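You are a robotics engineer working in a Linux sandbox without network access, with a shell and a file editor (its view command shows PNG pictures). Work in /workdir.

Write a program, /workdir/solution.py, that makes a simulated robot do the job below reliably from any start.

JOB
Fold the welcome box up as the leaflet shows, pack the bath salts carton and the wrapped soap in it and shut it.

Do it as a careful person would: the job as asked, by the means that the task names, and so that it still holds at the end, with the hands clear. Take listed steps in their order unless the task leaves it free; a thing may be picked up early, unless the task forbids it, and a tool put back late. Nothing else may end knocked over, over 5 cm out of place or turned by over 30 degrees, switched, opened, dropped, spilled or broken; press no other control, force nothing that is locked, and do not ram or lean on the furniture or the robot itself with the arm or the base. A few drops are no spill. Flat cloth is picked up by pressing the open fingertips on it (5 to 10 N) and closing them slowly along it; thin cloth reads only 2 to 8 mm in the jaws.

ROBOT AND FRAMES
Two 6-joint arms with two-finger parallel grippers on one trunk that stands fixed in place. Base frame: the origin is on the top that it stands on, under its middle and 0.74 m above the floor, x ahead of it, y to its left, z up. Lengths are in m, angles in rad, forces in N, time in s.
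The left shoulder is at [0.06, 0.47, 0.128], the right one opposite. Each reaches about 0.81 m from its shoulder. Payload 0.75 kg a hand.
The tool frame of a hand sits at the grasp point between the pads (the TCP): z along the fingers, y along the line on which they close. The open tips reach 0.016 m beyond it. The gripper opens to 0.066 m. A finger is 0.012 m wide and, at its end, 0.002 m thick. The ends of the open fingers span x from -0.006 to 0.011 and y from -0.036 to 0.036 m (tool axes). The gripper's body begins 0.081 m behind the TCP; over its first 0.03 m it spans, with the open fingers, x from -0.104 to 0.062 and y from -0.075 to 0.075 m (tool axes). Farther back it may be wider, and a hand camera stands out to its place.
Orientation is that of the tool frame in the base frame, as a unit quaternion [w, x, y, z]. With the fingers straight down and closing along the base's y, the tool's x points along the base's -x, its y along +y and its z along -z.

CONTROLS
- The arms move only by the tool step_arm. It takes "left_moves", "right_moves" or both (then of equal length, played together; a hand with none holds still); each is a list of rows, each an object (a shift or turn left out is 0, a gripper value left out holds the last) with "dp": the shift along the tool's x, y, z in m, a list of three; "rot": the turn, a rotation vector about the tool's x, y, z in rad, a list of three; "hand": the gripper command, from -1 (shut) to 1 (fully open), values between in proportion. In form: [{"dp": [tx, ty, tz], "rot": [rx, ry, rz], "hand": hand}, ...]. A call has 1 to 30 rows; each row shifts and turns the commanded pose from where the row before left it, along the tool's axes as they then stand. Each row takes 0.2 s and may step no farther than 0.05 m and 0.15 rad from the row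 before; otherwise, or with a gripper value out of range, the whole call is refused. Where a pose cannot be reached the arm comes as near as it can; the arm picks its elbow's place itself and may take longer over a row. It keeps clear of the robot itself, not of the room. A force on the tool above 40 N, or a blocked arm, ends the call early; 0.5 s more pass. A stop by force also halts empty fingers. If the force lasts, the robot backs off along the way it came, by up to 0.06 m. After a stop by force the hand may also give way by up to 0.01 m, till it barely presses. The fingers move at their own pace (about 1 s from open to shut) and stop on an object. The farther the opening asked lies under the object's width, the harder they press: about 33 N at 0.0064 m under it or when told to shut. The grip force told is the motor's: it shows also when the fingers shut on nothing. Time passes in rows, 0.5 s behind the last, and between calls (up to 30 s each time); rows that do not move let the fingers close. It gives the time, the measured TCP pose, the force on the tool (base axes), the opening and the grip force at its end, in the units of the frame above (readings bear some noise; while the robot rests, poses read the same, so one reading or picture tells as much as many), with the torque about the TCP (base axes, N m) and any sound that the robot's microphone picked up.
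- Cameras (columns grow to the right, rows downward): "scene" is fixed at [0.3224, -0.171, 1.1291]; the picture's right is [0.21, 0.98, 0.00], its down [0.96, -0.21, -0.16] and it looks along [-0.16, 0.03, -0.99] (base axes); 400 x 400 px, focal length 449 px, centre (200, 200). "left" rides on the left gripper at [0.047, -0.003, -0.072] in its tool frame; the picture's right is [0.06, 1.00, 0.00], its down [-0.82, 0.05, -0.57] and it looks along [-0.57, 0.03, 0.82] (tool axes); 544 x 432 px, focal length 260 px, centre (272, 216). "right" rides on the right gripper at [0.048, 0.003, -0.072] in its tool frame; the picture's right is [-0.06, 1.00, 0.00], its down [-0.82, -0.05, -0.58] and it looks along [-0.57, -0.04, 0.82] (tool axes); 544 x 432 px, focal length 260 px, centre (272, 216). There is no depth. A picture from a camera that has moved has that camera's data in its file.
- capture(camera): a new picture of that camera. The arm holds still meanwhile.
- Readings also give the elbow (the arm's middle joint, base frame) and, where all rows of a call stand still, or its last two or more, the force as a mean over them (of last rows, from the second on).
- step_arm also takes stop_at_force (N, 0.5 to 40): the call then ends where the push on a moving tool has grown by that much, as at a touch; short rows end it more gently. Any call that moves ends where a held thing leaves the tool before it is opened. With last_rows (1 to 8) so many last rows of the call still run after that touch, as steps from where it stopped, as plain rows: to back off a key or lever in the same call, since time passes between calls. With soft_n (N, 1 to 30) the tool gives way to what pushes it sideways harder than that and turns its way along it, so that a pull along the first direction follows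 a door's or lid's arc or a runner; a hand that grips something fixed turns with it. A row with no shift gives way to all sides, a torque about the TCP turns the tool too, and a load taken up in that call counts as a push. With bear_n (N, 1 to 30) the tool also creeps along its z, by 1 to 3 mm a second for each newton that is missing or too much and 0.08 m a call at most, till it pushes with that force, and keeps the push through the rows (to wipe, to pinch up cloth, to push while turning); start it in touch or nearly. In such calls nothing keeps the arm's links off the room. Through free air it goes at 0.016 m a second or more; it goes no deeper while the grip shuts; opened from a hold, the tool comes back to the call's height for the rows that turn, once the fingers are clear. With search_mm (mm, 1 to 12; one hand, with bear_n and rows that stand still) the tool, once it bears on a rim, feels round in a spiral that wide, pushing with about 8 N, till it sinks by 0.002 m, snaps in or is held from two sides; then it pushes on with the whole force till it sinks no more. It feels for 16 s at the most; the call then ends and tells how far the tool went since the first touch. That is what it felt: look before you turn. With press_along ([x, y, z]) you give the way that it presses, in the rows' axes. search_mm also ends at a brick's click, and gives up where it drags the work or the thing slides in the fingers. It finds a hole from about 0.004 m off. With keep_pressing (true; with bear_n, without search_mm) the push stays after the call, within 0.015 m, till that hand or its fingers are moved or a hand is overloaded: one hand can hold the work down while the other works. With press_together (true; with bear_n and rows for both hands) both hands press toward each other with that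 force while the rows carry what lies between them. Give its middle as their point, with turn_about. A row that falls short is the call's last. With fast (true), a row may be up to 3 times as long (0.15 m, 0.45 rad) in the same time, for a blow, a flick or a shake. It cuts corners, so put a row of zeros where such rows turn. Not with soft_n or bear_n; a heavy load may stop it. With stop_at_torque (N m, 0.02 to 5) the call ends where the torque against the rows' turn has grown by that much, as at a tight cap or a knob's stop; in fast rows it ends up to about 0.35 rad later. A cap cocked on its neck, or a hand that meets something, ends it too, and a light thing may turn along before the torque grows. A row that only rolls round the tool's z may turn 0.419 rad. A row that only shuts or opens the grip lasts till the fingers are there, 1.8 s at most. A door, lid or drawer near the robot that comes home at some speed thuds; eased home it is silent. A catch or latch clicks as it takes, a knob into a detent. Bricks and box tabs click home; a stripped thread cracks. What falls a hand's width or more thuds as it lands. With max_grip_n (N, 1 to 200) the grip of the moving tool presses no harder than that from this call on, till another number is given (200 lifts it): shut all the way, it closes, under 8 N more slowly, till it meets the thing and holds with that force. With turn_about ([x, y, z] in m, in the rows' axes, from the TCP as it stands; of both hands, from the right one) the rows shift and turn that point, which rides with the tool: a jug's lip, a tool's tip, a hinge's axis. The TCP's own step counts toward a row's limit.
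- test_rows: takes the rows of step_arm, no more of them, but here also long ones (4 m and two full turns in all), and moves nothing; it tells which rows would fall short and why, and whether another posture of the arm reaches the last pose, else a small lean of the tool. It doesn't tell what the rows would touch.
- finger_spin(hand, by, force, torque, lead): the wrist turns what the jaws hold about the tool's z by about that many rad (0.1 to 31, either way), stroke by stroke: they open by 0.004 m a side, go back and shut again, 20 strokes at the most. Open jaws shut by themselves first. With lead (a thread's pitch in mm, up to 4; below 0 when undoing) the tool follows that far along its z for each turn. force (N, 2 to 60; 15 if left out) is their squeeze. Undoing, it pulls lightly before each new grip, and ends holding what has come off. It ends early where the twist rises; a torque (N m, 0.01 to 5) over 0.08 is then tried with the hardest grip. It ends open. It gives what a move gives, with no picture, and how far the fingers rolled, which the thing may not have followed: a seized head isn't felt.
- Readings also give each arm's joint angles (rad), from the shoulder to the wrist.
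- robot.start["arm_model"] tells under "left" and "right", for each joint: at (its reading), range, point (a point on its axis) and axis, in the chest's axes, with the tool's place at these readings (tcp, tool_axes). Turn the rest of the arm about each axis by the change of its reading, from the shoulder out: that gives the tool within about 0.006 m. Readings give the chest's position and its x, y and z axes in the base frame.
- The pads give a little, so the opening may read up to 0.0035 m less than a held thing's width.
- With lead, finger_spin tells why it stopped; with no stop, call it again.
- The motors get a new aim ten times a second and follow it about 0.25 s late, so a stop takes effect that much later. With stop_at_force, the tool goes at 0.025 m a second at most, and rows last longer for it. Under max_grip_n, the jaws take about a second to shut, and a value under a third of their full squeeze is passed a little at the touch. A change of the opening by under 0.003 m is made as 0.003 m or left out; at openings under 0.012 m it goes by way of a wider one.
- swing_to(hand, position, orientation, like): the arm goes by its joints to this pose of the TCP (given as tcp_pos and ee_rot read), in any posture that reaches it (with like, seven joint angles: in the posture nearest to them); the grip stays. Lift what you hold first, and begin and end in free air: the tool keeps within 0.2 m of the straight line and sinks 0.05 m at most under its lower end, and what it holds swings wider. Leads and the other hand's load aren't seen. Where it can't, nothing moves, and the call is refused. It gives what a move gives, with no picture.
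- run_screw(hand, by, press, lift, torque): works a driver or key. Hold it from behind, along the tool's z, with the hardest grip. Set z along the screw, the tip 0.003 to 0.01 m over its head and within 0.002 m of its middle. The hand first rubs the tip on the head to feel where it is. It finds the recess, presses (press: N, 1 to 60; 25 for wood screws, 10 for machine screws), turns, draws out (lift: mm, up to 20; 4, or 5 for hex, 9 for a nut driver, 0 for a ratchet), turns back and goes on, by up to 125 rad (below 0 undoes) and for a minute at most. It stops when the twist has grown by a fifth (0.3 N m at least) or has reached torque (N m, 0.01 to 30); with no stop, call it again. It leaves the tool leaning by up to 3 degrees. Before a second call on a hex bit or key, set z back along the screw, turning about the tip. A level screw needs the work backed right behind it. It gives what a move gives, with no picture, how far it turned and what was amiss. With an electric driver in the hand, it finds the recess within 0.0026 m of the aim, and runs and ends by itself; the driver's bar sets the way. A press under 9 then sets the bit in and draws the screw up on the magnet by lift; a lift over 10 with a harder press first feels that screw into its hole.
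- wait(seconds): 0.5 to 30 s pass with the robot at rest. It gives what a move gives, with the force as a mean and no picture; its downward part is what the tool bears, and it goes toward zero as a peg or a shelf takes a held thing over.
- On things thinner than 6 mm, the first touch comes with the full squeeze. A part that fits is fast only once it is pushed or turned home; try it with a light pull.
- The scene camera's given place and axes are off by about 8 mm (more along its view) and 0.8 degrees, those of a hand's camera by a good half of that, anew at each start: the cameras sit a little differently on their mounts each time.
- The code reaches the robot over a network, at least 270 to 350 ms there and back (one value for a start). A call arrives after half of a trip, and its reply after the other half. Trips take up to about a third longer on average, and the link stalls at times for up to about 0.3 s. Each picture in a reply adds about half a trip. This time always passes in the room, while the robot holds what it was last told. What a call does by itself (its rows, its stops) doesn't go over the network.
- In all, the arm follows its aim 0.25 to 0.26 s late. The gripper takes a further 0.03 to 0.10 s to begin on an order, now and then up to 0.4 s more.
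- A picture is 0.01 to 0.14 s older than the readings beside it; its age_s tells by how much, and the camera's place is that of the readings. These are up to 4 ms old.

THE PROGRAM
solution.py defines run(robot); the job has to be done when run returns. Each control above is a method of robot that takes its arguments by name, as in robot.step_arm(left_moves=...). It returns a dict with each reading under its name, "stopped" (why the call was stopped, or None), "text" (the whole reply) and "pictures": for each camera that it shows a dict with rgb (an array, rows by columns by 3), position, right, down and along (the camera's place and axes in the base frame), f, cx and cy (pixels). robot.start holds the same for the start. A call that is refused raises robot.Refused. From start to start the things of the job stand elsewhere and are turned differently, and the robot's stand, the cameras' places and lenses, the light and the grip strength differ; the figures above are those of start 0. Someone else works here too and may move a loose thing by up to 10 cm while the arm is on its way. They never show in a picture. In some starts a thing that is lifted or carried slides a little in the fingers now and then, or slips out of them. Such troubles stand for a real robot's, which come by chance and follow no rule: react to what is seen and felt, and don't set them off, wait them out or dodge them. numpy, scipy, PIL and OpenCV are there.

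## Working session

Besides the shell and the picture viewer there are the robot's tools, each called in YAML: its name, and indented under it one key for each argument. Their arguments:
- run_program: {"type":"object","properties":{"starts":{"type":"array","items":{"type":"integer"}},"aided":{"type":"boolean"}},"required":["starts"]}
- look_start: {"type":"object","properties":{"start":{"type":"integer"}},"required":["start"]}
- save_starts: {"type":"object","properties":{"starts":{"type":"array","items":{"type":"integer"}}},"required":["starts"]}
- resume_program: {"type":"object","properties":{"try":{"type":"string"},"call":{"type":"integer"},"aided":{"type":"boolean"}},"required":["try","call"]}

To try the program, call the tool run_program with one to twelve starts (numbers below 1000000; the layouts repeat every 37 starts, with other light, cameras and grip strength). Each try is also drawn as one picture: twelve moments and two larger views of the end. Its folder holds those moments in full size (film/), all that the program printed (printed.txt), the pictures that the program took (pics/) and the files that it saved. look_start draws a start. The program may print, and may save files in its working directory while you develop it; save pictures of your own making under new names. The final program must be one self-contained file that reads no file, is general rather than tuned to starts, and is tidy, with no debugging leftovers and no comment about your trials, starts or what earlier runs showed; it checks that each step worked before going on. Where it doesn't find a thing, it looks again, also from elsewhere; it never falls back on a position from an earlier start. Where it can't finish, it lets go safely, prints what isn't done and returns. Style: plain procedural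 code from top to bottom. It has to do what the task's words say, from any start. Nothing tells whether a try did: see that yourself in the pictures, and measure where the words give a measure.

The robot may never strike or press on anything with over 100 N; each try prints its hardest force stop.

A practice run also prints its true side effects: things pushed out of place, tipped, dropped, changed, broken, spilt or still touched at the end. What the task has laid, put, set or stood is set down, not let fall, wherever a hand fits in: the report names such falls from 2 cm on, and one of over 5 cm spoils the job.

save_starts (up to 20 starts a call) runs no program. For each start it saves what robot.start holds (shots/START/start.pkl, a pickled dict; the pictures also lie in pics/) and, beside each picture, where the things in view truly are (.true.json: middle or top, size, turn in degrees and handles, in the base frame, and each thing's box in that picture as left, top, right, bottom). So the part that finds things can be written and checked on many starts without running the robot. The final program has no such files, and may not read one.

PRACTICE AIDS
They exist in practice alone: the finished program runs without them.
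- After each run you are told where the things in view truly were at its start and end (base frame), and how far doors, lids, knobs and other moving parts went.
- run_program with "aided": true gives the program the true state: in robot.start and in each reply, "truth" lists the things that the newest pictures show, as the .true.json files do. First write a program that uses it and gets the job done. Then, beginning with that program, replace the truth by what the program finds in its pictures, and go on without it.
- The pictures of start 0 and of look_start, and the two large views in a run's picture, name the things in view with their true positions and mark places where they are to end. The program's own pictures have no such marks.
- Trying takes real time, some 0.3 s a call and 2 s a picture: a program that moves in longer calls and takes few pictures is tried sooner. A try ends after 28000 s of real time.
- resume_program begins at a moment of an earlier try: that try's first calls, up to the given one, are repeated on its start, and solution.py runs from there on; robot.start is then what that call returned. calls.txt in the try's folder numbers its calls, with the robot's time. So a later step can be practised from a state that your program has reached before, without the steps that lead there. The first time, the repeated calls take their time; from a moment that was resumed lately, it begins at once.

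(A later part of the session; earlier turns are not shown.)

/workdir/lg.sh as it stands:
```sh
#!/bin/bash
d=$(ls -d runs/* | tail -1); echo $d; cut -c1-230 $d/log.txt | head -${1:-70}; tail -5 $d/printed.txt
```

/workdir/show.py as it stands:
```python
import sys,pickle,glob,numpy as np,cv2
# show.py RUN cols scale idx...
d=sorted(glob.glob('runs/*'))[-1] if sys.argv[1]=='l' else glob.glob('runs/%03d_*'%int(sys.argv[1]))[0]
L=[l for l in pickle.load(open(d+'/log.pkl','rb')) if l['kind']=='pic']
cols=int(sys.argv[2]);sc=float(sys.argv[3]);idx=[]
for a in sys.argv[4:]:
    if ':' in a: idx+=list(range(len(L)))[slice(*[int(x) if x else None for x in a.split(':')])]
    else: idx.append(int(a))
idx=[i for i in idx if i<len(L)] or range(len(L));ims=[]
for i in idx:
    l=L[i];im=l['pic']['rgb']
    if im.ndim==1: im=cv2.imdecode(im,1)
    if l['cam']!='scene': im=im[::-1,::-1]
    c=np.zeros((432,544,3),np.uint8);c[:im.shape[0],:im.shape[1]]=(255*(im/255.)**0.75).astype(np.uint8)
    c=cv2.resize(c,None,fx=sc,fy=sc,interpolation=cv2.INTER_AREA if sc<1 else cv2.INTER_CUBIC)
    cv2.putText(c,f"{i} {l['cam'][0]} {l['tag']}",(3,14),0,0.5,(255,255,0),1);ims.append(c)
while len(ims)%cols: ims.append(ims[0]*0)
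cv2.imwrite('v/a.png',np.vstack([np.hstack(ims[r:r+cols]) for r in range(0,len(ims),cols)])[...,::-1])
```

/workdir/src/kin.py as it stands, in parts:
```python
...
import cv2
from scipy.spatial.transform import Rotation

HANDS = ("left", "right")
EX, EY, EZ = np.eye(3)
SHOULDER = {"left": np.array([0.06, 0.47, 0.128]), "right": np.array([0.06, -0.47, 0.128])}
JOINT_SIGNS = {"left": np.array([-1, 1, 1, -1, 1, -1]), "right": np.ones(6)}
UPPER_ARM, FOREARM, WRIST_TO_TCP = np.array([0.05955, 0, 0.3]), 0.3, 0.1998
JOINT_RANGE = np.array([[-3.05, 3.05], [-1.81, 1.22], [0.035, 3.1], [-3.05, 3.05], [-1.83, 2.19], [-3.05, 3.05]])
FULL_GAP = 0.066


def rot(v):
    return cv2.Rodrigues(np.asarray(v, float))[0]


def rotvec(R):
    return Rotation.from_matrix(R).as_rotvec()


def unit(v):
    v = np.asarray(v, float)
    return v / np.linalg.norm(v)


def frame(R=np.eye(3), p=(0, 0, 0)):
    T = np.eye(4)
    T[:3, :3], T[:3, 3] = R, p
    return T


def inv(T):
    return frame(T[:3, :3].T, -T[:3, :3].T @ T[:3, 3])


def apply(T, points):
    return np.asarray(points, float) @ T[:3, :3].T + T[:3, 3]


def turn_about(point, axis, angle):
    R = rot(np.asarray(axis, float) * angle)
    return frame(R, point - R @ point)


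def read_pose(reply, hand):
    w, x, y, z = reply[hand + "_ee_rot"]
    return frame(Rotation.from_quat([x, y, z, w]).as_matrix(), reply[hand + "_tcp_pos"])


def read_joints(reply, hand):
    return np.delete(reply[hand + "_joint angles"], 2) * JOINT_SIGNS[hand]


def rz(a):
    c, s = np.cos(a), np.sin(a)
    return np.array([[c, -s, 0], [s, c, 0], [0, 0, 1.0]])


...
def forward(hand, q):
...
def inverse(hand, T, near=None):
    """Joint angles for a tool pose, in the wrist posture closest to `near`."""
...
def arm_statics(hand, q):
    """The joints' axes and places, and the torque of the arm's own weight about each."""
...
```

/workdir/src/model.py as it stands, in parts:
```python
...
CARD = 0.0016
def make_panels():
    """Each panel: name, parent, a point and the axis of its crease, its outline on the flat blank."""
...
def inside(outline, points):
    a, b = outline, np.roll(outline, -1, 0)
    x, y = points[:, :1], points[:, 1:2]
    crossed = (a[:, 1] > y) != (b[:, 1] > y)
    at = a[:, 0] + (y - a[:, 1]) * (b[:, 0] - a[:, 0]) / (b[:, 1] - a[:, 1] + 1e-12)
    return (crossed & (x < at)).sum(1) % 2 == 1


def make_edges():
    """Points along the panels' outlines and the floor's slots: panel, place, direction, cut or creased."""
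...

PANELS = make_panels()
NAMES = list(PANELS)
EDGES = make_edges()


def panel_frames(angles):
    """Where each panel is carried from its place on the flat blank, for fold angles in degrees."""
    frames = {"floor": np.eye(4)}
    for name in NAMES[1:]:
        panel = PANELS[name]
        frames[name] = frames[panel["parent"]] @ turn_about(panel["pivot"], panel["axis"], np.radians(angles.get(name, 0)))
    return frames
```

```bash
cd /workdir && cat > src/motion.py <<'E'


# ---------------------------------------------------------------- what is known

class Trouble(Exception):
    """A step did not go as planned."""


link = {}
arms = {hand: {"offset": np.zeros(6), "mount": np.eye(4), "lead": np.zeros(6), "push": np.zeros(3),
               "gap": FULL_GAP} for hand in HANDS}
world = {"box": None, "angles": dict.fromkeys(NAMES[1:], 0.0), "table": (-1.0, 1.0),
         "clutter": np.zeros((0, 4)), "items": {}}


def other(hand):
    return HANDS[hand == "left"]


def sin(degrees):
    return np.sin(np.radians(degrees))


def cos(degrees):
    return np.cos(np.radians(degrees))


def shifted(T, x=0.0, y=0.0, z=0.0):
    return frame(p=(x, y, z)) @ T


def drawn_back(T, distance):
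    return T @ frame(p=(0, 0, -distance))


def tool_pose(place, z, x, point=TIP):
    """The tool pose with these axes that has `point` of the tool at `place`."""
    z = unit(z)
    x = unit(np.asarray(x, float) - z * (z @ x))
    R = np.c_[x, np.cross(z, x), z]
    return frame(R, np.asarray(place, float) - R @ point)


# ---------------------------------------------------------------- moving the arms

STIFFNESS = np.array([55, 210, 190, 50, 70, 9.0])
SAG = np.radians([0, 0.12, 0.1, 0.3, 0.2, 0])
FRICTION = np.radians([0.12, 0.13, 0.13, 0.2, 0.2, 0.16])


def motor_joints(hand):
    return inverse(hand, read_pose(link["reply"], hand), read_joints(link["reply"], hand))


def true_pose(hand):
    return forward(hand, motor_joints(hand) + arms[hand]["offset"])


def aim(hand):
    return forward(hand, arms[hand]["aim"])


def felt_force(hand):
    return np.array(link["reply"][hand + "_contact_force"])


def felt_gap(hand):
    return link["reply"][hand + "_finger_gap"]


def command_for(hand, q):
    """The joint angles to ask for, so that the soft joints come to rest at q."""
    arm = arms[hand]
    arm["lead"] = np.clip(arm["lead"] + (q - arm["aim"]) / 0.002, -1, 1)
    arm["aim"] = q
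    axes, places, weight = arm_statics(hand, q)
    torque = np.cross(axes, apply(forward(hand, q), TIP) - places) @ arm["push"]
    return q - arm["offset"] - SAG * weight + (FRICTION + 0.0013 * abs(weight)) * arm["lead"] + torque / STIFFNESS


def swing(hand, q):
    """Go straight through joint space, in stretches short enough for the robot to accept."""
    arm = arms[hand]
    arm["push"] = np.zeros(3)
    start = arm["aim"]
    count = int(abs(q - start).max() / 1.3) + 1
    for k in range(1, count + 1):
        asked = command_for(hand, start + (q - start) * k / count)
        arm["sent"] = forward(hand, asked)
        x, y, z, w = Rotation.from_matrix(arm["sent"][:3, :3]).as_quat()
        try:
            link["reply"] = link["robot"].swing_to(
                hand=hand, position=arm["sent"][:3, 3].tolist(), orientation=[w, x, y, z],
                like=np.insert(asked * JOINT_SIGNS[hand], 2, 0).tolist())
            reason = link["reply"]["stopped"]
        except link["robot"].Refused as refusal:
            reason = str(refusal)
        if reason:
            take_up_pose(hand)
            raise Trouble(reason)


def take_up_pose(hand):
    """Go on from where the arm really is."""
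    arm = arms[hand]
    arm["sent"] = read_pose(link["reply"], hand)
    arm["aim"] = motor_joints(hand) + arm["offset"]
    arm["push"] = np.zeros(3)


def line(A, B, step):
    turn = rotvec(A[:3, :3].T @ B[:3, :3])
    count = int(max(np.linalg.norm(B[:3, 3] - A[:3, 3]) / step, np.linalg.norm(turn) / 0.1)) + 1
    return [frame(A[:3, :3] @ rot(turn * k / count), A[:3, 3] + (B[:3, 3] - A[:3, 3]) * k / count)
            for k in range(1, count + 1)]


def row_to(hand, T):
    arm = arms[hand]
    D = inv(arm["sent"]) @ forward(hand, command_for(hand, inverse(hand, T, arm["aim"])))
    shift, turn = D[:3, 3].round(4), rotvec(D[:3, :3]).round(3)
    arm["sent"] = arm["sent"] @ frame(rot(turn), shift)
    return {"dp": shift.tolist(), "rot": turn.tolist()}


def move(hand, poses, step=0.015, gap=None, push=None):
    """Lead the tool through poses; `push` is the force that its tip is to bear with in the end."""
    arm = arms[hand]
    path = [aim(hand)]
    for T in poses:
        path += line(path[-1], T, step)
    pushes = np.linspace(arm["push"], arm["push"] if push is None else push, len(path))
    for first in range(1, len(path), 30):
        rows = []
        for T, arm["push"] in zip(path[first:first + 30], pushes[first:]):
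            rows.append(row_to(hand, T))
        if gap is not None:
            arm["gap"] = gap
            rows[0]["hand"] = float(2 * gap / FULL_GAP - 1)
        try:
            reply = link["reply"] = link["robot"].step_arm(**{hand + "_moves": rows})
            short = [words for words in ("out of reach", "would meet") if words in reply["text"]]
            reason = reply["stopped"] or " ".join(short)
        except link["robot"].Refused as refusal:
            reason = str(refusal)
        if reason:
            take_up_pose(hand)
            raise Trouble(reason)


def set_gap(hand, gap):
    if gap != arms[hand]["gap"]:
        arms[hand]["gap"] = gap
        link["reply"] = link["robot"].step_arm(**{hand + "_moves": [{"hand": float(2 * gap / FULL_GAP - 1)}]})


def press_on(hand, T, force):
    """Feel down to a surface near the pose T and bear on it."""
    move(hand, [shifted(T, z=0.009)])
    move(hand, [shifted(T, z=0.004)], 0.002)
    free = felt_force(hand)[2]
    for _ in range(12):
        move(hand, [shifted(aim(hand), z=-0.001)])
        if felt_force(hand)[2] - free > 2.5:
            break
    for _ in range(4):
        missing = force - (felt_force(hand)[2] - free)
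        if missing < 1.5:
            break
        move(hand, [aim(hand)], push=arms[hand]["push"] - 0.7 * missing * EZ)


def lift_off(hand, height=0.06):
    move(hand, [shifted(aim(hand), z=0.004)], 0.002, push=np.zeros(3))
    move(hand, [shifted(aim(hand), z=height)], 0.025)


# ---------------------------------------------------------------- keeping clear

BODY = np.array([[(-112, -22, -136), (-60, 22, -95)], [(-62, -15, -135), (-20, 15, -105)],
                 [(20, -12, -92), (62, 12, -64)], [(-22, -75, -111), (22, 75, -81)],
                 [(-30, -35, -225), (30, 35, -111)]]) / 1000
FINGER = np.array([[(-7, 0, 4), (11, 4, 16)], [(-10, 0, -10), (13, 8, 4)], [(-15, 0, -28), (17, 13, -10)],
                   [(-21, 0, -50), (22, 20, -28)], [(-25, 0, -81), (25, 25, -50)]]) / 1000
CORNERS = np.array([(i, j, k) for i in (0, 1) for j in (0, 1) for k in (0, 1)])
POST = np.array([(0, 0, z, 0.055 if z < 0.06 else 0.035) for z in np.arange(0, 0.7, 0.025)])


def hand_blocks(gap):
    finger = FINGER + [0, gap / 2, 0]
    return np.concatenate([BODY, finger, finger * [1, -1, 1]])


def block_corners(blocks):
    return (blocks[:, :1] + CORNERS * (blocks[:, 1:] - blocks[:, :1])).reshape(-1, 3)


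def balls(points, radius=0.0):
    return np.c_[points, np.full(len(points), radius)]


def link_balls(hand, q):
    places = arm_statics(hand, q)[1]
    return balls(np.r_[np.linspace(places[0], places[2], 7), np.linspace(places[2], places[3], 10)], 0.04)


def arm_balls(hand, q, gap):
    base = balls(SHOULDER[hand] * [1, 1, 0] + np.array([(-0.02, 0, 0.02), (-0.1, 0, 0.02)]), 0.1)
    return np.r_[base, link_balls(hand, q), balls(apply(forward(hand, q), block_corners(hand_blocks(gap))), 0.005)]


def box_points(box, angles):
    frames = panel_frames(angles)
    return np.concatenate([apply(box @ frames[name], SURFACE[name]) for name in NAMES])


def surroundings(hand):
    partner = arms[other(hand)]
    items = [balls(apply(pose, block_corners(np.array([[-ITEMS[name] / 2, ITEMS[name] / 2]]))))
             for name, pose in world["items"].items()]
    return np.concatenate([POST, world["clutter"], arm_balls(other(hand), partner["aim"], partner["gap"])] + items)


def block_distance(T, blocks, things):
    local = apply(inv(T), things[:, :3])
    close = np.linalg.norm(local - [0, 0, -0.1], axis=1) - things[:, 3] < 0.19
    beyond = abs(local[close, None] - blocks.mean(1)) - abs(blocks[:, 1] - blocks[:, 0]) / 2
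    distance = np.linalg.norm(np.maximum(beyond, 0), axis=2) + np.minimum(beyond.max(2), 0)
    return (distance - things[close, 3:]).min(initial=0.06)


def ball_distance(a, b):
    return (cdist(a[:, :3], b[:, :3]) - a[:, 3:] - b[:, 3]).min(initial=1.0)


def clearance(hand, q, gap, things, card, handling=False):
    """The least room round the arm; while it handles the card, its fingers may touch card and table."""
    T = forward(hand, q)
    blocks = hand_blocks(gap)
    kept_off = BODY if handling else blocks
    links = link_balls(hand, q)
    low = np.r_[balls(apply(T, block_corners(kept_off))), links]
    over_table = np.max([low[:, 2], world["table"][0] - low[:, 0], low[:, 0] - world["table"][1]], 0) - low[:, 3]
    own = arm_balls(hand, q, gap)[:9]
    return min(over_table.min(), block_distance(T, blocks, np.r_[things, own]), block_distance(T, kept_off, balls(card)),
               ball_distance(links, np.r_[things, balls(card[::4])]))


def joint_paths(hand, poses):
    """The joints' way along poses in either wrist posture, each with its room to the limits."""
    first = inverse(hand, poses[0])
    for start in (first, inverse(hand, poses[0], first + np.pi * np.eye(6)[3])):
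        Q = [start]
        for T in poses[1:]:
            Q.append(inverse(hand, T, Q[-1]))
        Q = np.unwrap(Q, axis=0)
        wrists = [np.linalg.norm((drawn_back(T, WRIST_TO_TCP)[:3, 3] - SHOULDER[hand])[:2]) for T in poses]
        yield Q, min((Q - JOINT_RANGE[:, 0]).min(), (JOINT_RANGE[:, 1] - Q).min(), Q[:, 2].min() - 0.45,
                     abs(Q[:, 4]).min() - 0.2, 4 * (min(wrists) - 0.14))


def best_way(hand, options, states=None, gap=FULL_GAP):
    """Of (cost, poses, label) options, the one that the arm follows most freely: score, first joints, label."""
    things = surroundings(hand)
    cards = [box_points(*state) for state in states or [(world["box"], world["angles"])]]
    ranked = [(min(room / 0.2, 1), cost + 0.02 * abs(Q[0] - arms[hand]["aim"]).max(), Q, label)
              for cost, poses, label in options for Q, room in joint_paths(hand, poses) if room > 0]
    best = (-np.inf, None, None)
    for ease, cost, Q, label in sorted(ranked, key=lambda way: way[1] - way[0]):
        for k, q in enumerate(Q):
            if ease - cost <= best[0] or ease < 0:
                break
            ease = min(ease, clearance(hand, q, gap, things, cards[min(k, len(cards) - 1)], True) / 0.015)
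        if ease - cost > best[0] and ease >= 0:
            best = (ease - cost, Q[0], label)
    return best


def travel(hand, q, gap=None):
    """Bring the arm to joint angles q by the lowest way that keeps clear of everything."""
    gap = arms[hand]["gap"] if gap is None else gap
    set_gap(hand, gap)
    start, things = arms[hand]["aim"], surroundings(hand)
    card = box_points(world["box"], world["angles"]) if world["box"] is not None else np.zeros((0, 3))
    rooms = {}

    def room(a, b):
        key = (a.tobytes(), b.tobytes())
        if key not in rooms:
            count = int((abs(b - a) * [20, 20, 20, 8, 8, 5]).max()) + 2
            rooms[key] = min(clearance(hand, p, gap, things, card) for p in np.linspace(a, b, count))
        return rooms[key]

    def raised(p, by):
        return p - by * np.array([0, 0.7, 0.3, 0, 0, 0])

    enough = min(0.035, room(start, start) - 0.003, room(q, q) - 0.003)
    ways = [[start, q]] + [[start, raised(start, by), raised(q, by), q] for by in (0.2, 0.4, 0.6, 0.85)]
    ways += [[start, raised(start, by), raised(REST[hand], by), raised(q, by), q] for by in (0, 0.3, 0.6)]
    best = (-np.inf, None)
    for way in ways:
        best = max(best, (min(room(a, b) for a, b in zip(way, way[1:])), way), key=lambda pair: pair[0])
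        if best[0] >= enough:
            break
    if best[0] < min(0.0, enough):
        raise Trouble("no free way for the %s arm" % hand)
    for p in best[1][1:]:
        if abs(p - arms[hand]["aim"]).max() > 1e-6:
            swing(hand, p)


REST = {hand: inverse(hand, tool_pose([0.25, side * 0.31, 0.19], [0, -side * sin(20), -cos(20)], side * EY))
        for hand, side in (("left", 1), ("right", -1))}


def rest(hand):
    travel(hand, REST[hand])
E
python3 - <<'E'
s=open('/workdir/src/kin.py').read()
if 'cdist' not in s:
    s=s.replace("from scipy.spatial.transform import Rotation","from scipy.spatial.distance import cdist\nfrom scipy.spatial.transform import Rotation").replace("FULL_GAP = 0.066\n","FULL_GAP = 0.066\nTIP = np.array([0.0025, 0, 0.016])\n")
open('/workdir/src/kin.py','w').write(s)
s=open('/workdir/src/model.py').read()
if 'SURFACE' not in s:
    s=s.replace('''PANELS = make_panels()''','''def make_surface(name):
    grid = np.mgrid[-0.21:0.21:0.014, -0.119:0.28:0.014].reshape(2, -1).T
    grid = grid[inside(PANELS[name]["outline"], grid)]
    return np.r_[np.c_[grid, np.full(len(grid), CARD / 2)], EDGES["place"][EDGES["panel"] == NAMES.index(name)][::2]]


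PANELS = make_panels()''').replace("EDGES = make_edges()\n","EDGES = make_edges()\nSURFACE = {name: make_surface(name) for name in NAMES}\n")
open('/workdir/src/model.py','w').write(s)
E
cat > exp/dev.py <<'E'


# ================= dev harness
import pickle,time,traceback
np.set_printoptions(precision=3,suppress=True,linewidth=200,legacy='1.25')
LOG=[];D={'n':0,'truth':{},'pics':0}
def log(*a):
    with open('log.txt','a') as f: print(D['n'],*a,file=f)
TN={'front':'front wall','back':'back wall','lid':'lid','tuck':'tuck flap'}
for s_,n_ in (('+','right'),('-','left')):
    TN.update({'front ear'+s_:n_+' front ear','back ear'+s_:n_+' back ear','wing'+s_:n_+' lid wing','outer'+s_:n_+' outer wall','rim'+s_:n_+' wall top','inner'+s_:n_+' inner wall'})
def note(r):
    for t in r.get('truth',[]) or []: D['truth'][t['name'].replace('welcome box ','')]=dict(t,n=D['n'])
class Proxy:
    def __init__(s,robot): s.r=robot;s.Refused=robot.Refused;s.start=robot.start;note(robot.start)
    def __getattr__(s,name):
        def call(**kw):
            try: r=getattr(s.r,name)(**kw)
            except s.Refused as e: D['n']+=1;log('REFUSED',name,str(e)[:200]);raise
            D['n']+=1
            if name=='capture':
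                note(r);cam=kw['camera'];pic=r['pictures'][cam];D['pics']+=1
                LOG.append({'kind':'pic','tag':D.get('tag',''),'n':D['n'],'cam':cam,'pic':dict(pic,rgb=cv2.imencode('.jpg',pic['rgb'],[1,97])[1].ravel()),'truth':r.get('truth'),'r':{k:v for k,v in link['reply'].items() if k not in('pictures','truth')},'world':pickle.loads(pickle.dumps({k:world[k] for k in ('box','angles','items')})),'arms':pickle.loads(pickle.dumps({h:{k:v for k,v in arms[h].items() if k!='views'} for h in HANDS}))})
            else:
                extra=[l for l in r['text'].split('\n') if not l.startswith(('left_','right_','chest','time','left joints','right joints','stops so far'))]
                if extra: log('  !',[e[:160] for e in extra])
                for h in HANDS:
                    if (h+'_moves' in kw or kw.get('hand')==h) and np.linalg.norm(np.array(r[h+'_contact_force'])+arms[h]['push'])>13: log('  FORCE',h,r[h+'_contact_force'])
                LOG.append({'kind':'move','n':D['n'],'name':name,'r':{k:v for k,v in r.items() if k not in('pictures','truth','text')},'aim':{h:arms[h].get('aim') for h in HANDS}})
            return r
        return call
def true_box():
    b=D['truth']['welcome box'];return frame(rz(np.radians(b['yaw'])),[b['centre'][0],b['centre'][1],0])
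def true_angles(since=0): return {k:D['truth'][v]['now'] for k,v in TN.items() if v in D['truth'] and D['truth'][v]['n']>=since}
def see(tag,cams=HANDS,take=True):
    D['tag']=tag;n=D['n']+1
    for c in cams: link['robot'].capture(camera=c)
    b=D['truth']['welcome box']
    log(' see',D['pics']-1,tag,' '.join('%s=%.0f'%(k.replace('front ','f').replace('back ','b'),v) for k,v in true_angles(n).items() if abs(v)>1),b['centre'],b['yaw'],b['tilt'])
    if take: world['box']=true_box();world['angles'].update(true_angles(n))
def rep(h,tag=''):
    Bi=inv(world['box']);T=true_pose(h)
    log(tag,h[0],'tip',(apply(Bi@T,TIP)*1000).round(1),'err',(Bi[:3,:3]@(apply(T,TIP)-apply(aim(h),TIP))*1000).round(1),'%.1fdeg'%np.degrees(np.linalg.norm(rotvec(T[:3,:3]@aim(h)[:3,:3].T))),'F',(Bi[:3,:3]@felt_force(h)).round(0),'gap',round(felt_gap(h)*1000,1),link['reply'][h+'_grasp_force'])
CAL12={'left':np.radians([-1.76,0.29,0.21,4.13,-0.9,1.13]),'right':np.radians([-0.33,-0.05,0.13,0.56,0.01,0.89])}
def run(robot):
    open('log.txt','w').close();robot=Proxy(robot);link['robot']=robot
    link['reply']=robot.start if 'left_tcp_pos' in robot.start else robot.wait(seconds=0.5)
    for h in HANDS: arms[h]['offset']=CAL12[h];take_up_pose(h);arms[h]['gap']=felt_gap(h)
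    world['table']=(-0.4,0.37)
    try:
        for h in HANDS: swing(h,arms[h]['aim'])
        see('start',['scene','left','right']);main()
    except Exception: log(traceback.format_exc()[-500:]);see('abort',['left','right','scene'])
    finally: pickle.dump(LOG,open('log.pkl','wb'))
E
cat > exp/steps0.py <<'E'
def grasp(x,y,heading,flip):
    z=np.array([cos(heading),sin(heading),0])
    return tool_pose([x,y,CARD/2],z,flip*np.cross(EZ,z))
def held(panel,G,state): return state[0]@panel_frames(state[1])[panel]@G
def folded(**a): return dict(world['angles'],**a)
def sweep(a,b,step=6): return np.linspace(a,b,int(abs(b-a)/step)+2)
def side_of(h): return int(np.sign(apply(inv(world['box']),SHOULDER[h])[0]))
def plan_pinch(h,panel,grasps,states,gap,back=0.05):
    fr=[s[0]@panel_frames(s[1])[panel] for s in states];opts=[]
    for cost,x,y,hd in grasps:
        for f in (1,-1):
            G=grasp(x,y,hd,f);opts.append((cost,[drawn_back(fr[0]@G,back)]+[F@G for F in fr]+[drawn_back(fr[-1]@G,back)],(G,x,y,hd,f)))
    sc,q,lab=best_way(h,opts,states[:1]+states,gap)
    if q is None: raise Trouble('no grasp '+panel)
    log('plan',h,panel,round(sc,2),lab[1:],q);return q,lab[0]
def pinch(h,panel,grasps,states,gap,back=0.05):
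    q,G=plan_pinch(h,panel,grasps,states,gap,back);travel(h,q,gap);move(h,[held(panel,G,states[0])]);set_gap(h,0);rep(h,'pinch');return G
def lead(h,panel,G,states):
    move(h,[held(panel,G,s) for s in states]);world['box'],world['angles']=states[-1][0],dict(states[-1][1])
def let_go(h,gap=0.03,back=0.05): set_gap(h,gap);move(h,[drawn_back(aim(h),back)])
HEEL=np.array([0.0085,0,0.016])
def slide(h,spot,d):
    p=apply(world['box'],[*spot,CARD]);u=unit((SHOULDER[h]-p)*[1,1,0]);T=tool_pose(p,-EZ*cos(35)-u*sin(35),u,HEEL)
    travel(h,inverse(h,shifted(T,z=0.05)),0.002);press_on(h,T,13);move(h,[shifted(aim(h),*d)],0.012);rep(h,'slid');lift_off(h)
E
cat > exp/f1.py <<'E'
def main():
    for h in HANDS: rest(h)
    h='left';s=1
    for k in range(3):
        p=apply(world['box'],[s*0.045,-0.1128,0])
        if p[0]>0.41: break
        slide(h,[0.04,0.04],[0.37+0.06-p[0],0.14-p[1],0]);see('slid',[h])
    B=world['box'];St=lambda a,b:[(B,folded(front=t)) for t in sweep(a,b)]
    G=pinch(h,'front',[(abs(al)*0.003,s*0.045,-0.085,90+s*al) for al in range(-20,70,10)],St(20,115),0.066)
    a0=20
    for a,rel in ((45,25),(70,45),(95,68),(113,88),(125,98),(60,85),(113,88)):
        set_gap(h,0);lead(h,'front',G,St(a0,a));rep(h);see('b%d'%a,[h],False);lead(h,'front',G,St(a,rel));set_gap(h,0.04);see('rel',[h],False);a0=rel
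    for k in range(2): link['robot'].wait(seconds=30);see('wait',[h])
    let_go(h,0.04);see('end')
E
cat > mk.sh <<'E'
#!/bin/bash
cat src/kin.py src/model.py src/motion.py exp/dev.py "$@" > solution.py
E
chmod +x mk.sh; ./mk.sh exp/steps0.py exp/f1.py; python3 -c "exec(open('solution.py').read());print(REST)"
```

```text
{'left': array([-0.436, -0.492,  2.152, -0.324,  1.341,  1.187]), 'right': array([ 0.436, -0.492,  2.152,  0.324,  1.341, -1.187])}
```

run_program:
  starts: [12]
  aided: true

```text
start 12: the program ran to its end; ended at 169 s after 76 calls; force stops 0; side effects: none; picture: runs/027_start12/film.png
truly, at the start (base frame, m): welcome box middle [0.215, 0.034, 0.001], turned 98.0 degrees; bath salts carton middle [0.115, -0.314, 0.009], turned -32.0 degrees; welcome box inside top [0.212, 0.034, 0.002], turned 98.0 degrees; wrapped soap middle [0.015, -0.176, 0.009], turned -127.0 degrees; welcome box left inner wall middle [0.24, -0.14, 0.001], turned to 0.0 degrees (shut 90.0, open 0.0); welcome box left wall top middle [0.236, -0.11, 0.001], turned to 0.0 degrees (shut 90.0, open 0.0); welcome box left outer wall middle [0.231, -0.079, 0.001], turned to -0.0 degrees (shut 90.0, open 0.0); welcome box right inner wall middle [0.191, 0.208, 0.001], turned to 0.0 degrees (shut 90.0, open 0.0); welcome box left front ear middle [0.313, -0.061, 0.001], turned to -0.0 degrees (shut 90.0, open 0.0); welcome box right front ear middle [0.283, 0.153, 0.001], turned to -0.0 degrees (shut 90.0, open 0.0); welcome box left back ear middle [0.148, -0.084, 0.001], turned to 0.0 degrees (shut 90.0, open 0.0); welcome box right wall top middle [0.195, 0.178, 0.001], turned to 0.0 degrees (shut 90.0, open 0.0)
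truly, at the end (base frame, m): welcome box middle [0.305, 0.062, 0.001], turned 98.0 degrees; bath salts carton middle [0.115, -0.314, 0.009], turned -32.0 degrees; welcome box inside top [0.301, 0.061, 0.002], turned 98.0 degrees; wrapped soap middle [0.015, -0.176, 0.009], turned -127.0 degrees; welcome box right front ear middle [0.354, 0.179, 0.026], turned to 0.0 degrees (shut 90.0, open 0.0); welcome box right outer wall middle [0.288, 0.175, 0.001], turned to 0.6 degrees (shut 90.0, open 0.0); welcome box front wall middle [0.371, 0.072, 0.027], turned to 68.0 degrees (shut 90.0, open 0.0); welcome box right wall top middle [0.283, 0.206, 0.002], turned to -0.0 degrees (shut 90.0, open 0.0); welcome box right inner wall middle [0.279, 0.236, 0.002], turned to -0.0 degrees (shut 90.0, open 0.0); welcome box right back ear middle [0.207, 0.157, 0.002], turned to 1.2 degrees (shut 90.0, open 0.0); welcome box back wall middle [0.221, 0.049, 0.001], turned to -0.0 degrees (shut 90.0, open 0.0); welcome box left front ear middle [0.386, -0.035, 0.026], turned to 0.4 degrees (shut 90.0, open 0.0); welcome box left outer wall middle [0.322, -0.051, 0.001], turned to 0.1 degrees (shut 90.0, open 0.0); welcome box right lid wing middle [0.123, 0.135, 0.001], turned to 1.2 degrees (shut 90.0, open 0.0); welcome box left wall top middle [0.326, -0.082, 0.001], turned to -0.1 degrees (shut 90.0, open 0.0); welcome box lid middle [0.139, 0.037, 0.001], turned to 0.0 degrees (shut 90.0, open 0.0)
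truly, parts that move: welcome box left inner wall turns from 90 (shut) to 0 (open) degrees: 0 at the start, -0.1 to 0 on the way, -0 at the end; welcome box left wall top turns from 90 (shut) to 0 (open) degrees: 0 at the start, -0.2 to 0 on the way, -0.1 at the end; welcome box left outer wall turns from 90 (shut) to 0 (open) degrees: -0 at the start, -0 to 0.3 on the way, 0.1 at the end; welcome box right inner wall turns from 90 (shut) to 0 (open) degrees: 0 at the start, 0 to 0 on the way, -0 at the end; welcome box left front ear turns from 90 (shut) to 0 (open) degrees: -0 at the start, -0 to 0.4 on the way, 0.4 at the end; welcome box right front ear turns from 90 (shut) to 0 (open) degrees: -0 at the start, -0 to -0 on the way, 0 at the end; welcome box left back ear turns from 90 (shut) to 0 (open) degrees: 0 at the start, 0 to 0.5 on the way, 0.5 at the end; welcome box right wall top turns from 90 (shut) to 0 (open) degrees: 0 at the start, 0 to 0 on the way, -0 at the end
```

```bash
cd /workdir && ./lg.sh 80
```

```text
runs/027_start12
5  see 2 start  [0.215, 0.034, 0.001] 98.0 0
19 slid l tip [ 58.9 -58.6   4.7] err [-6.2 16.9  0.6] 2.0deg F [ 2.  7. 14.] gap 1.6 0.0
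22  see 3 slid  [0.305, 0.065, 0.001] 97.0 0
22 plan left front 0.14 (0.045, -0.085, 140, -1) [-0.276  0.848  1.507  1.917 -1.599 -2.05 ]
28 pinch l tip [ 44.6 -82.8   9. ] err [-0.4  0.4 -1.8] 0.9deg F [ 1. -1.  3.] gap 1.2 29.9
29  l tip [ 44.3 -76.9  23.5] err [-0.7 -0.4  2.2] 0.2deg F [-2. -2. -1.] gap 0.9 30.3
30  see 4 b45 front=44 [0.303, 0.065, 0.001] 96.0 0
33  see 5 rel front=20 [0.302, 0.065, 0.001] 97.0 0
35  l tip [ 44.2 -66.6  31.8] err [-0.8 -0.6  3.7] 0.4deg F [-2. -3.  1.] gap 0.9 29.8
36  see 6 b70 front=69 [0.305, 0.064, 0.001] 96.0 0
39  see 7 rel front=34 [0.303, 0.064, 0.001] 97.0 0
41  l tip [ 42.7 -52.4  33.7] err [-2.3  1.   4. ] 0.6deg F [-1. -0.  2.] gap 0.9 29.7
42  see 8 b95 front=95 [0.307, 0.061, 0.002] 97.0 0
45  see 9 rel front=48 [0.303, 0.06, 0.001] 99.0 0
47  l tip [ 41.  -42.8  33. ] err [-4.   1.9  5.5] 1.1deg F [-3. -1.  2.] gap 1.2 30.2
48  see 10 b113 front=114 bear+=1 wing+=1 [0.309, 0.06, 0.002] 97.0 0
51  see 11 rel front=59 bear+=1 wing+=1 [0.3, 0.059, 0.001] 99.0 0
53  l tip [ 42.2 -38.3  27.7] err [-2.8  1.1  3.1] 0.8deg F [-0. -0.  4.] gap 0.9 29.9
54  see 12 b125 front=126 bear+=1 wing+=1 [0.31, 0.061, 0.001] 97.0 0
57  see 13 rel front=68 bear+=1 wing+=1 [0.3, 0.059, 0.001] 99.0 0
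59  l tip [ 44.5 -71.9  27.9] err [-0.5 -1.4  1.9] 0.4deg F [1. 2. 2.] gap 0.9 29.9
60  see 14 b60 front=60 bear+=1 [0.308, 0.063, 0.001] 97.0 0
63  see 15 rel front=68 bear+=1 wing+=1 [0.306, 0.063, 0.001] 98.0 0
65  l tip [ 42.5 -44.   31.4] err [-2.5  0.7  3.9] 0.7deg F [-3. -1.  1.] gap 0.9 30.3
66  see 16 b113 front=113 bear+=1 wing+=1 [0.309, 0.063, 0.001] 97.0 0
69  see 17 rel front=68 bear+=1 wing+=1 [0.305, 0.062, 0.001] 98.0 0
71  see 18 wait front=68 bear+=1 wing+=1 [0.305, 0.062, 0.001] 98.0 0
73  see 19 wait front=68 bear+=1 wing+=1 [0.305, 0.062, 0.001] 98.0 0
76  see 21 end front=68 bear+=1 wing+=1 [0.305, 0.062, 0.001] 98.0 0
```

```bash
cd /workdir
cat >> exp/steps0.py <<'E'
def hold(h,spot,ln=30,F=8):
    p=apply(world['box'],[*spot,CARD]);u=unit((SHOULDER[h]-p)*[1,1,0]);T=tool_pose(p,-EZ*cos(ln)-u*sin(ln),u,HEEL)
    travel(h,inverse(h,shifted(T,z=0.07)),0.002);press_on(h,T,F)
E
cat > exp/f2.py <<'E'
def main():
    hold('right',[-0.02,0.09]);h='left';B=world['box']
    def P(t):
        ln=np.clip(112-t,10,50);p=apply(panel_frames({'front':t})['front'],[0.03,-0.1,-0.002])
        return B@tool_pose(p,-EZ*cos(ln)+EY*sin(ln)-0.4*EX,EX)
    travel(h,inverse(h,drawn_back(P(60),0.05)),0.002);a0=60
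    for a in (135,145,155,165,174):
        move(h,[P(t) for t in sweep(a0,a)]);rep(h);see('b%d'%a,[h],False);a0=0.58*(a-10)-12;move(h,[P(t) for t in sweep(a,a0)]);see('rel',[h],False)
    move(h,[drawn_back(aim(h),0.06)]);lift_off('right');see('end')
E
./mk.sh exp/steps0.py exp/f2.py
```

```text
(no output)
```

resume_program:
  try: "027_start12"
  call: 74
  aided: true

```text
start 12: the program ran to its end; ended at 253 s after 44 calls; force stops 0; side effects: none; picture: runs/028_start12/film.png
truly, at the start (base frame, m): welcome box middle [0.215, 0.034, 0.001], turned 98.0 degrees; bath salts carton middle [0.115, -0.314, 0.009], turned -32.0 degrees; welcome box inside top [0.212, 0.034, 0.002], turned 98.0 degrees; wrapped soap middle [0.015, -0.176, 0.009], turned -127.0 degrees; welcome box left inner wall middle [0.24, -0.14, 0.001], turned to 0.0 degrees (shut 90.0, open 0.0); welcome box left wall top middle [0.236, -0.11, 0.001], turned to 0.0 degrees (shut 90.0, open 0.0); welcome box left outer wall middle [0.231, -0.079, 0.001], turned to -0.0 degrees (shut 90.0, open 0.0); welcome box right inner wall middle [0.191, 0.208, 0.001], turned to 0.0 degrees (shut 90.0, open 0.0); welcome box left front ear middle [0.313, -0.061, 0.001], turned to -0.0 degrees (shut 90.0, open 0.0); welcome box right front ear middle [0.283, 0.153, 0.001], turned to -0.0 degrees (shut 90.0, open 0.0); welcome box left back ear middle [0.148, -0.084, 0.001], turned to 0.0 degrees (shut 90.0, open 0.0); welcome box right wall top middle [0.195, 0.178, 0.001], turned to 0.0 degrees (shut 90.0, open 0.0)
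truly, at the end (base frame, m): welcome box middle [0.305, 0.061, 0.001], turned 99.0 degrees; bath salts carton middle [0.115, -0.314, 0.009], turned -32.0 degrees; welcome box inside top [0.301, 0.061, 0.002], turned 99.0 degrees; wrapped soap middle [0.015, -0.176, 0.009], turned -127.0 degrees; welcome box back wall middle [0.221, 0.049, 0.001], turned to -0.0 degrees (shut 90.0, open 0.0); welcome box right front ear middle [0.349, 0.177, 0.028], turned to -10.3 degrees (shut 90.0, open 0.0); welcome box front wall middle [0.361, 0.07, 0.029], turned to 88.9 degrees (shut 90.0, open 0.0); welcome box lid middle [0.139, 0.036, 0.001], turned to 0.0 degrees (shut 90.0, open 0.0); welcome box left back ear middle [0.239, -0.058, 0.001], turned to 0.5 degrees (shut 90.0, open 0.0); welcome box left lid wing middle [0.152, -0.062, 0.001], turned to 0.2 degrees (shut 90.0, open 0.0); welcome box right back ear middle [0.207, 0.156, 0.002], turned to 1.1 degrees (shut 90.0, open 0.0); welcome box left outer wall middle [0.322, -0.052, 0.001], turned to 0.1 degrees (shut 90.0, open 0.0); welcome box right outer wall middle [0.288, 0.174, 0.001], turned to 0.0 degrees (shut 90.0, open 0.0); welcome box right lid wing middle [0.122, 0.134, 0.001], turned to 1.1 degrees (shut 90.0, open 0.0); welcome box right wall top middle [0.283, 0.205, 0.001], turned to 0.0 degrees (shut 90.0, open 0.0); welcome box left wall top middle [0.326, -0.082, 0.001], turned to -0.1 degrees (shut 90.0, open 0.0)
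truly, parts that move: welcome box left inner wall turns from 90 (shut) to 0 (open) degrees: 0 at the start, -0.1 to 0 on the way, -0 at the end; welcome box left wall top turns from 90 (shut) to 0 (open) degrees: 0 at the start, -0.2 to 0 on the way, -0.1 at the end; welcome box left outer wall turns from 90 (shut) to 0 (open) degrees: -0 at the start, -0 to 0.3 on the way, 0.1 at the end; welcome box right inner wall turns from 90 (shut) to 0 (open) degrees: 0 at the start, 0 to 0 on the way, -0 at the end; welcome box left front ear turns from 90 (shut) to 0 (open) degrees: -0 at the start, -19.3 to 0.4 on the way, -10.3 at the end; welcome box right front ear turns from 90 (shut) to 0 (open) degrees: -0 at the start, -19.3 to -0 on the way, -10.3 at the end; welcome box left back ear turns from 90 (shut) to 0 (open) degrees: 0 at the start, 0 to 0.5 on the way, 0.5 at the end; welcome box right wall top turns from 90 (shut) to 0 (open) degrees: 0 at the start, 0 to 0 on the way, 0 at the end
```

```bash
cd /workdir && ./lg.sh 80
```

```text
runs/028_start12
5  see 2 start front=68 bear+=1 wing+=1 [0.305, 0.062, 0.001] 98.0 0
20  l tip [ 31.3 -31.8  35.8] err [ 1.3 -4.9  1.9] 0.9deg F [-3. -3.  0.] gap 1.6 0.1
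21  see 3 b135 front=129 bear+=1 wing+=1 [0.305, 0.063, 0.001] 98.0 0
23  see 4 rel front=72 bear+=1 wing+=1 [0.305, 0.063, 0.001] 98.0 0
24  l tip [ 30.9 -26.   31.5] err [ 0.9 -4.5  3.2] 0.6deg F [-2. -3.  2.] gap 1.6 0.0
25  see 5 b145 front=139 bear+=1 wing+=1 [0.305, 0.063, 0.001] 98.0 0
27  see 6 rel front=78 fear+=-1 bear+=1 wing+=1 fear-=-1 [0.305, 0.063, 0.001] 98.0 0
28  l tip [ 30.2 -24.2  27. ] err [ 0.2 -6.9  5. ] 1.1deg F [ 2. -1.  8.] gap 1.8 0.3
29  see 7 b155 front=145 fear+=-7 bear+=1 wing+=1 fear-=-7 [0.305, 0.063, 0.001] 98.0 0
31  see 8 rel front=83 fear+=-1 bear+=1 wing+=1 fear-=-1 [0.305, 0.063, 0.001] 98.0 0
32   FORCE left [0.6, 3.0, 14.1]
32  l tip [ 29.7 -24.   24.7] err [-0.3 -9.7  9.9] 1.8deg F [ 3. -1. 14.] gap 1.8 0.0
33  see 9 b165 front=148 fear+=-11 bear+=1 wing+=1 fear-=-11 [0.305, 0.063, 0.001] 98.0 0
35  see 10 rel front=86 fear+=-5 bear+=1 wing+=1 fear-=-5 [0.305, 0.063, 0.001] 98.0 0
36   FORCE left [1.3, 6.3, 21.9]
36  l tip [ 28.3 -23.9  21.6] err [ -1.7 -11.3  13.4] 2.1deg F [ 6. -2. 22.] gap 2.1 0.6
37  see 11 b174 front=151 fear+=-19 bear+=1 wing+=1 fear-=-19 [0.305, 0.063, 0.001] 98.0 0
39  see 12 rel front=89 fear+=-10 bear+=1 wing+=1 fear-=-10 [0.305, 0.063, 0.001] 98.0 0
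44  see 14 end front=89 fear+=-10 bear+=1 wing+=1 [0.305, 0.061, 0.001] 99.0 0
```

```bash
cd /workdir
cat >> exp/steps0.py <<'E'
def set_after(bend): return bend-min(0.45*bend+4,62)
def pitched(B,pitch,height=0): return shifted(B@turn_about(PANELS['front']['pivot'],EX,np.radians(pitch)),z=height)
def overbend_path(panel,G,B,a0,a1,gap):
    T=held(panel,G,(B,folded(**{panel:a0})));out=np.array([0.0025,-np.sign(G[2,1])*gap/2,0.016]);p=apply(G,TIP)-EZ*CARD/2
    return [frame(T[:3,:3],apply(B@panel_frames(folded(**{panel:a}))[panel],p)-T[:3,:3]@out) for a in sweep(a0-8,a1,4)]
def overbend(h,panel,G,a0,a1=146):
    B=world['box'];set_gap(h,0.016);P=overbend_path(panel,G,B,a0,a1,0.0155);move(h,P);rep(h,'over');see('over',[h],False)
    move(h,P[::-1]+[held(panel,G,(B,folded(**{panel:a}))) for a in sweep(a0-10,80)]);world['angles'][panel]=80;see('rel',[h])
E
cat > exp/f3.py <<'E'
def main():
    for h in HANDS: rest(h)
    h='left';s=1
    for k in range(3):
        p=apply(world['box'],[s*0.045,-0.1128,0])
        if p[0]>0.41: break
        slide(h,[0.04,0.04],[0.37+0.06-p[0],0.14-p[1],0]);see('slid',[h])
    B=world['box'];St=[(B,folded(front=t)) for t in sweep(20,118)]
    G=pinch(h,'front',[(abs(al)*0.003,s*0.045,-0.093,90+s*al) for al in range(-20,70,10)],St,0.066)
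    lead(h,'front',G,St);overbend(h,'front',G,118)
    B=world['box'];F=frame(rz(np.radians(75)),[0.3,0.1,0]);set_gap(h,0)
    lead(h,'front',G,[(F,folded()),(pitched(F,22,0.035),folded(front=66))]);see('lifted',['left','right','scene'],False);log(D['truth'].get('back wall'),D['truth'].get('tuck flap'))
    g=other(h);Z=frame(rz(np.radians(90)),[0.25,0,0])
    St=[(world['box'],folded())]+[(T,folded(front=80)) for T in line(pitched(F,35,0.03),pitched(shifted(Z,x=0.03),65,0.03),0.05)]+[(pitched(Z,p),folded(front=80,back=a-p)) for p,a in zip(np.linspace(65,0,10),np.linspace(65,90,10))]+[(Z,folded(front=80,back=a)) for a in sweep(96,118)]
    G=pinch(g,'back',[(0,-s*0.07,0.093,-90+s*al) for al in (50,55,60,65,70)],St,0.066);see('both',HANDS,False)
    let_go(h,0.066);rest(h);see('one',HANDS,False)
    lead(g,'back',G,St);see('118',HANDS,False);overbend(g,'back',G,118);let_go(g,0.03,0.07);rest(g);see('end')
E
./mk.sh exp/steps0.py exp/f3.py
```

```text
(no output)
```

run_program:
  starts: [12]
  aided: true

```text
start 12: the program ran to its end; ended at 84 s after 56 calls; force stops 0; side effects: hk gift front is still touched; picture: runs/029_start12/film.png
truly, at the start (base frame, m): welcome box middle [0.215, 0.034, 0.001], turned 98.0 degrees; bath salts carton middle [0.115, -0.314, 0.009], turned -32.0 degrees; welcome box inside top [0.212, 0.034, 0.002], turned 98.0 degrees; wrapped soap middle [0.015, -0.176, 0.009], turned -127.0 degrees; welcome box left inner wall middle [0.24, -0.14, 0.001], turned to 0.0 degrees (shut 90.0, open 0.0); welcome box left wall top middle [0.236, -0.11, 0.001], turned to 0.0 degrees (shut 90.0, open 0.0); welcome box left outer wall middle [0.231, -0.079, 0.001], turned to -0.0 degrees (shut 90.0, open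 0.0); welcome box right inner wall middle [0.191, 0.208, 0.001], turned to 0.0 degrees (shut 90.0, open 0.0); welcome box left front ear middle [0.313, -0.061, 0.001], turned to -0.0 degrees (shut 90.0, open 0.0); welcome box right front ear middle [0.283, 0.153, 0.001], turned to -0.0 degrees (shut 90.0, open 0.0); welcome box left back ear middle [0.148, -0.084, 0.001], turned to 0.0 degrees (shut 90.0, open 0.0); welcome box right wall top middle [0.195, 0.178, 0.001], turned to 0.0 degrees (shut 90.0, open 0.0)
truly, at the end (base frame, m): welcome box middle [0.299, 0.101, 0.028], turned 76.0 degrees; bath salts carton middle [0.115, -0.314, 0.009], turned -32.0 degrees; welcome box inside top [0.295, 0.102, 0.028], turned 76.0 degrees; wrapped soap middle [0.015, -0.176, 0.009], turned -127.0 degrees; welcome box front wall middle [0.373, 0.083, 0.053], turned to 38.9 degrees (shut 90.0, open 0.0); welcome box right front ear middle [0.398, 0.188, 0.052], turned to 0.0 degrees (shut 90.0, open 0.0); welcome box right outer wall middle [0.326, 0.212, 0.027], turned to 0.1 degrees (shut 90.0, open 0.0); welcome box right wall top middle [0.334, 0.242, 0.027], turned to -0.0 degrees (shut 90.0, open 0.0); welcome box right inner wall middle [0.341, 0.272, 0.027], turned to -0.0 degrees (shut 90.0, open 0.0); welcome box left front ear middle [0.346, -0.021, 0.052], turned to 0.4 degrees (shut 90.0, open 0.0); welcome box right back ear middle [0.245, 0.226, 0.02], turned to 0.3 degrees (shut 90.0, open 0.0); welcome box back wall middle [0.217, 0.121, 0.02], turned to -0.1 degrees (shut 90.0, open 0.0); welcome box left outer wall middle [0.272, -0.01, 0.028], turned to 0.1 degrees (shut 90.0, open 0.0); welcome box left wall top middle [0.265, -0.04, 0.028], turned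 to -0.1 degrees (shut 90.0, open 0.0); welcome box left back ear middle [0.193, 0.016, 0.02], turned to 0.4 degrees (shut 90.0, open 0.0); welcome box left inner wall middle [0.258, -0.069, 0.028], turned to -0.0 degrees (shut 90.0, open 0.0)
truly, parts that move: welcome box left inner wall turns from 90 (shut) to 0 (open) degrees: 0 at the start, -0.1 to 0 on the way, -0 at the end; welcome box left wall top turns from 90 (shut) to 0 (open) degrees: 0 at the start, -0.1 to 0 on the way, -0.1 at the end; welcome box left outer wall turns from 90 (shut) to 0 (open) degrees: -0 at the start, -0 to 0.2 on the way, 0.1 at the end; welcome box right inner wall turns from 90 (shut) to 0 (open) degrees: 0 at the start, 0 to 0 on the way, -0 at the end; welcome box left front ear turns from 90 (shut) to 0 (open) degrees: -0 at the start, -0 to 0.4 on the way, 0.4 at the end; welcome box right front ear turns from 90 (shut) to 0 (open) degrees: -0 at the start, -0 to -0 on the way, 0 at the end; welcome box left back ear turns from 90 (shut) to 0 (open) degrees: 0 at the start, 0 to 0.4 on the way, 0.4 at the end; welcome box right wall top turns from 90 (shut) to 0 (open) degrees: 0 at the start, 0 to 0 on the way, -0 at the end
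```

```bash
cd /workdir && ./lg.sh 80; python3 show.py l 4 0.55 -12:
```

```text
runs/029_start12
5  see 2 start  [0.215, 0.034, 0.001] 98.0 0
19 slid l tip [ 59.1 -60.2   4.6] err [-6.1 15.3  0.6] 2.0deg F [-0.  6. 13.] gap 1.8 0.2
22  see 3 slid  [0.301, 0.061, 0.001] 96.0 0
33 slid l tip [51.5 22.8  5.2] err [-4.   8.4  2.2] 1.8deg F [-4.  2.  7.] gap 2.1 0.8
36  see 4 slid  [0.316, 0.077, 0.001] 96.0 0
36 plan left front 0.49 (0.045, -0.093, 140, -1) [-0.246  0.892  1.397  1.947 -1.655 -2.1  ]
41 pinch l tip [ 44.6 -90.6  14.3] err [-0.4  0.2  0.8] 0.3deg F [-0. -2. -0.] gap 1.6 29.7
45 over l tip [ 44.9 -20.6  19.7] err [-0.1 -1.7  1.2] 0.7deg F [-1. -0.  2.] gap 15.6 1.1
46  see 5 over front=95 [0.286, 0.069, 0.001] 102.0 0
48  see 6 rel front=59 [0.307, 0.069, 0.001] 104.0 0
53  see 9 lifted front=39 [0.299, 0.101, 0.028] 76.0 6
53 {'name': 'welcome box back wall', 'centre': [0.217, 0.121, 0.019], 'moves': 'turns', 'axis': [0.24, 0.97, 0.0], 'pivot': [0.245, 0.114, 0.022], 'now': -0.1, 'shut_open': [90.0, 0.0], 'n': 53} None
53 0,-s*0.07,0.093,-90+s*al) for al in (50,55,60,65,70)],St,0.066);see('both',HANDS,False)
  File "solution.py", line 577, in pinch
    q,G=plan_pinch(h,panel,grasps,states,gap,back);travel(h,q,gap);move(h,[held(panel,G,states[0])]);set_gap(h,0);rep(h,'pinch');return G
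        ~~~~~~~~~~^^^^^^^^^^^^^^^^^^^^^^^^^^^^^^^^
  File "solution.py", line 574, in plan_pinch
    if q is None: raise Trouble('no grasp '+panel)
                  ^^^^^^^^^^^^^^^^^^^^^^^^^^^^^^^^
<run_path>.Trouble: no grasp back

56  see 12 abort front=39 [0.299, 0.101, 0.028] 76.0 6
```

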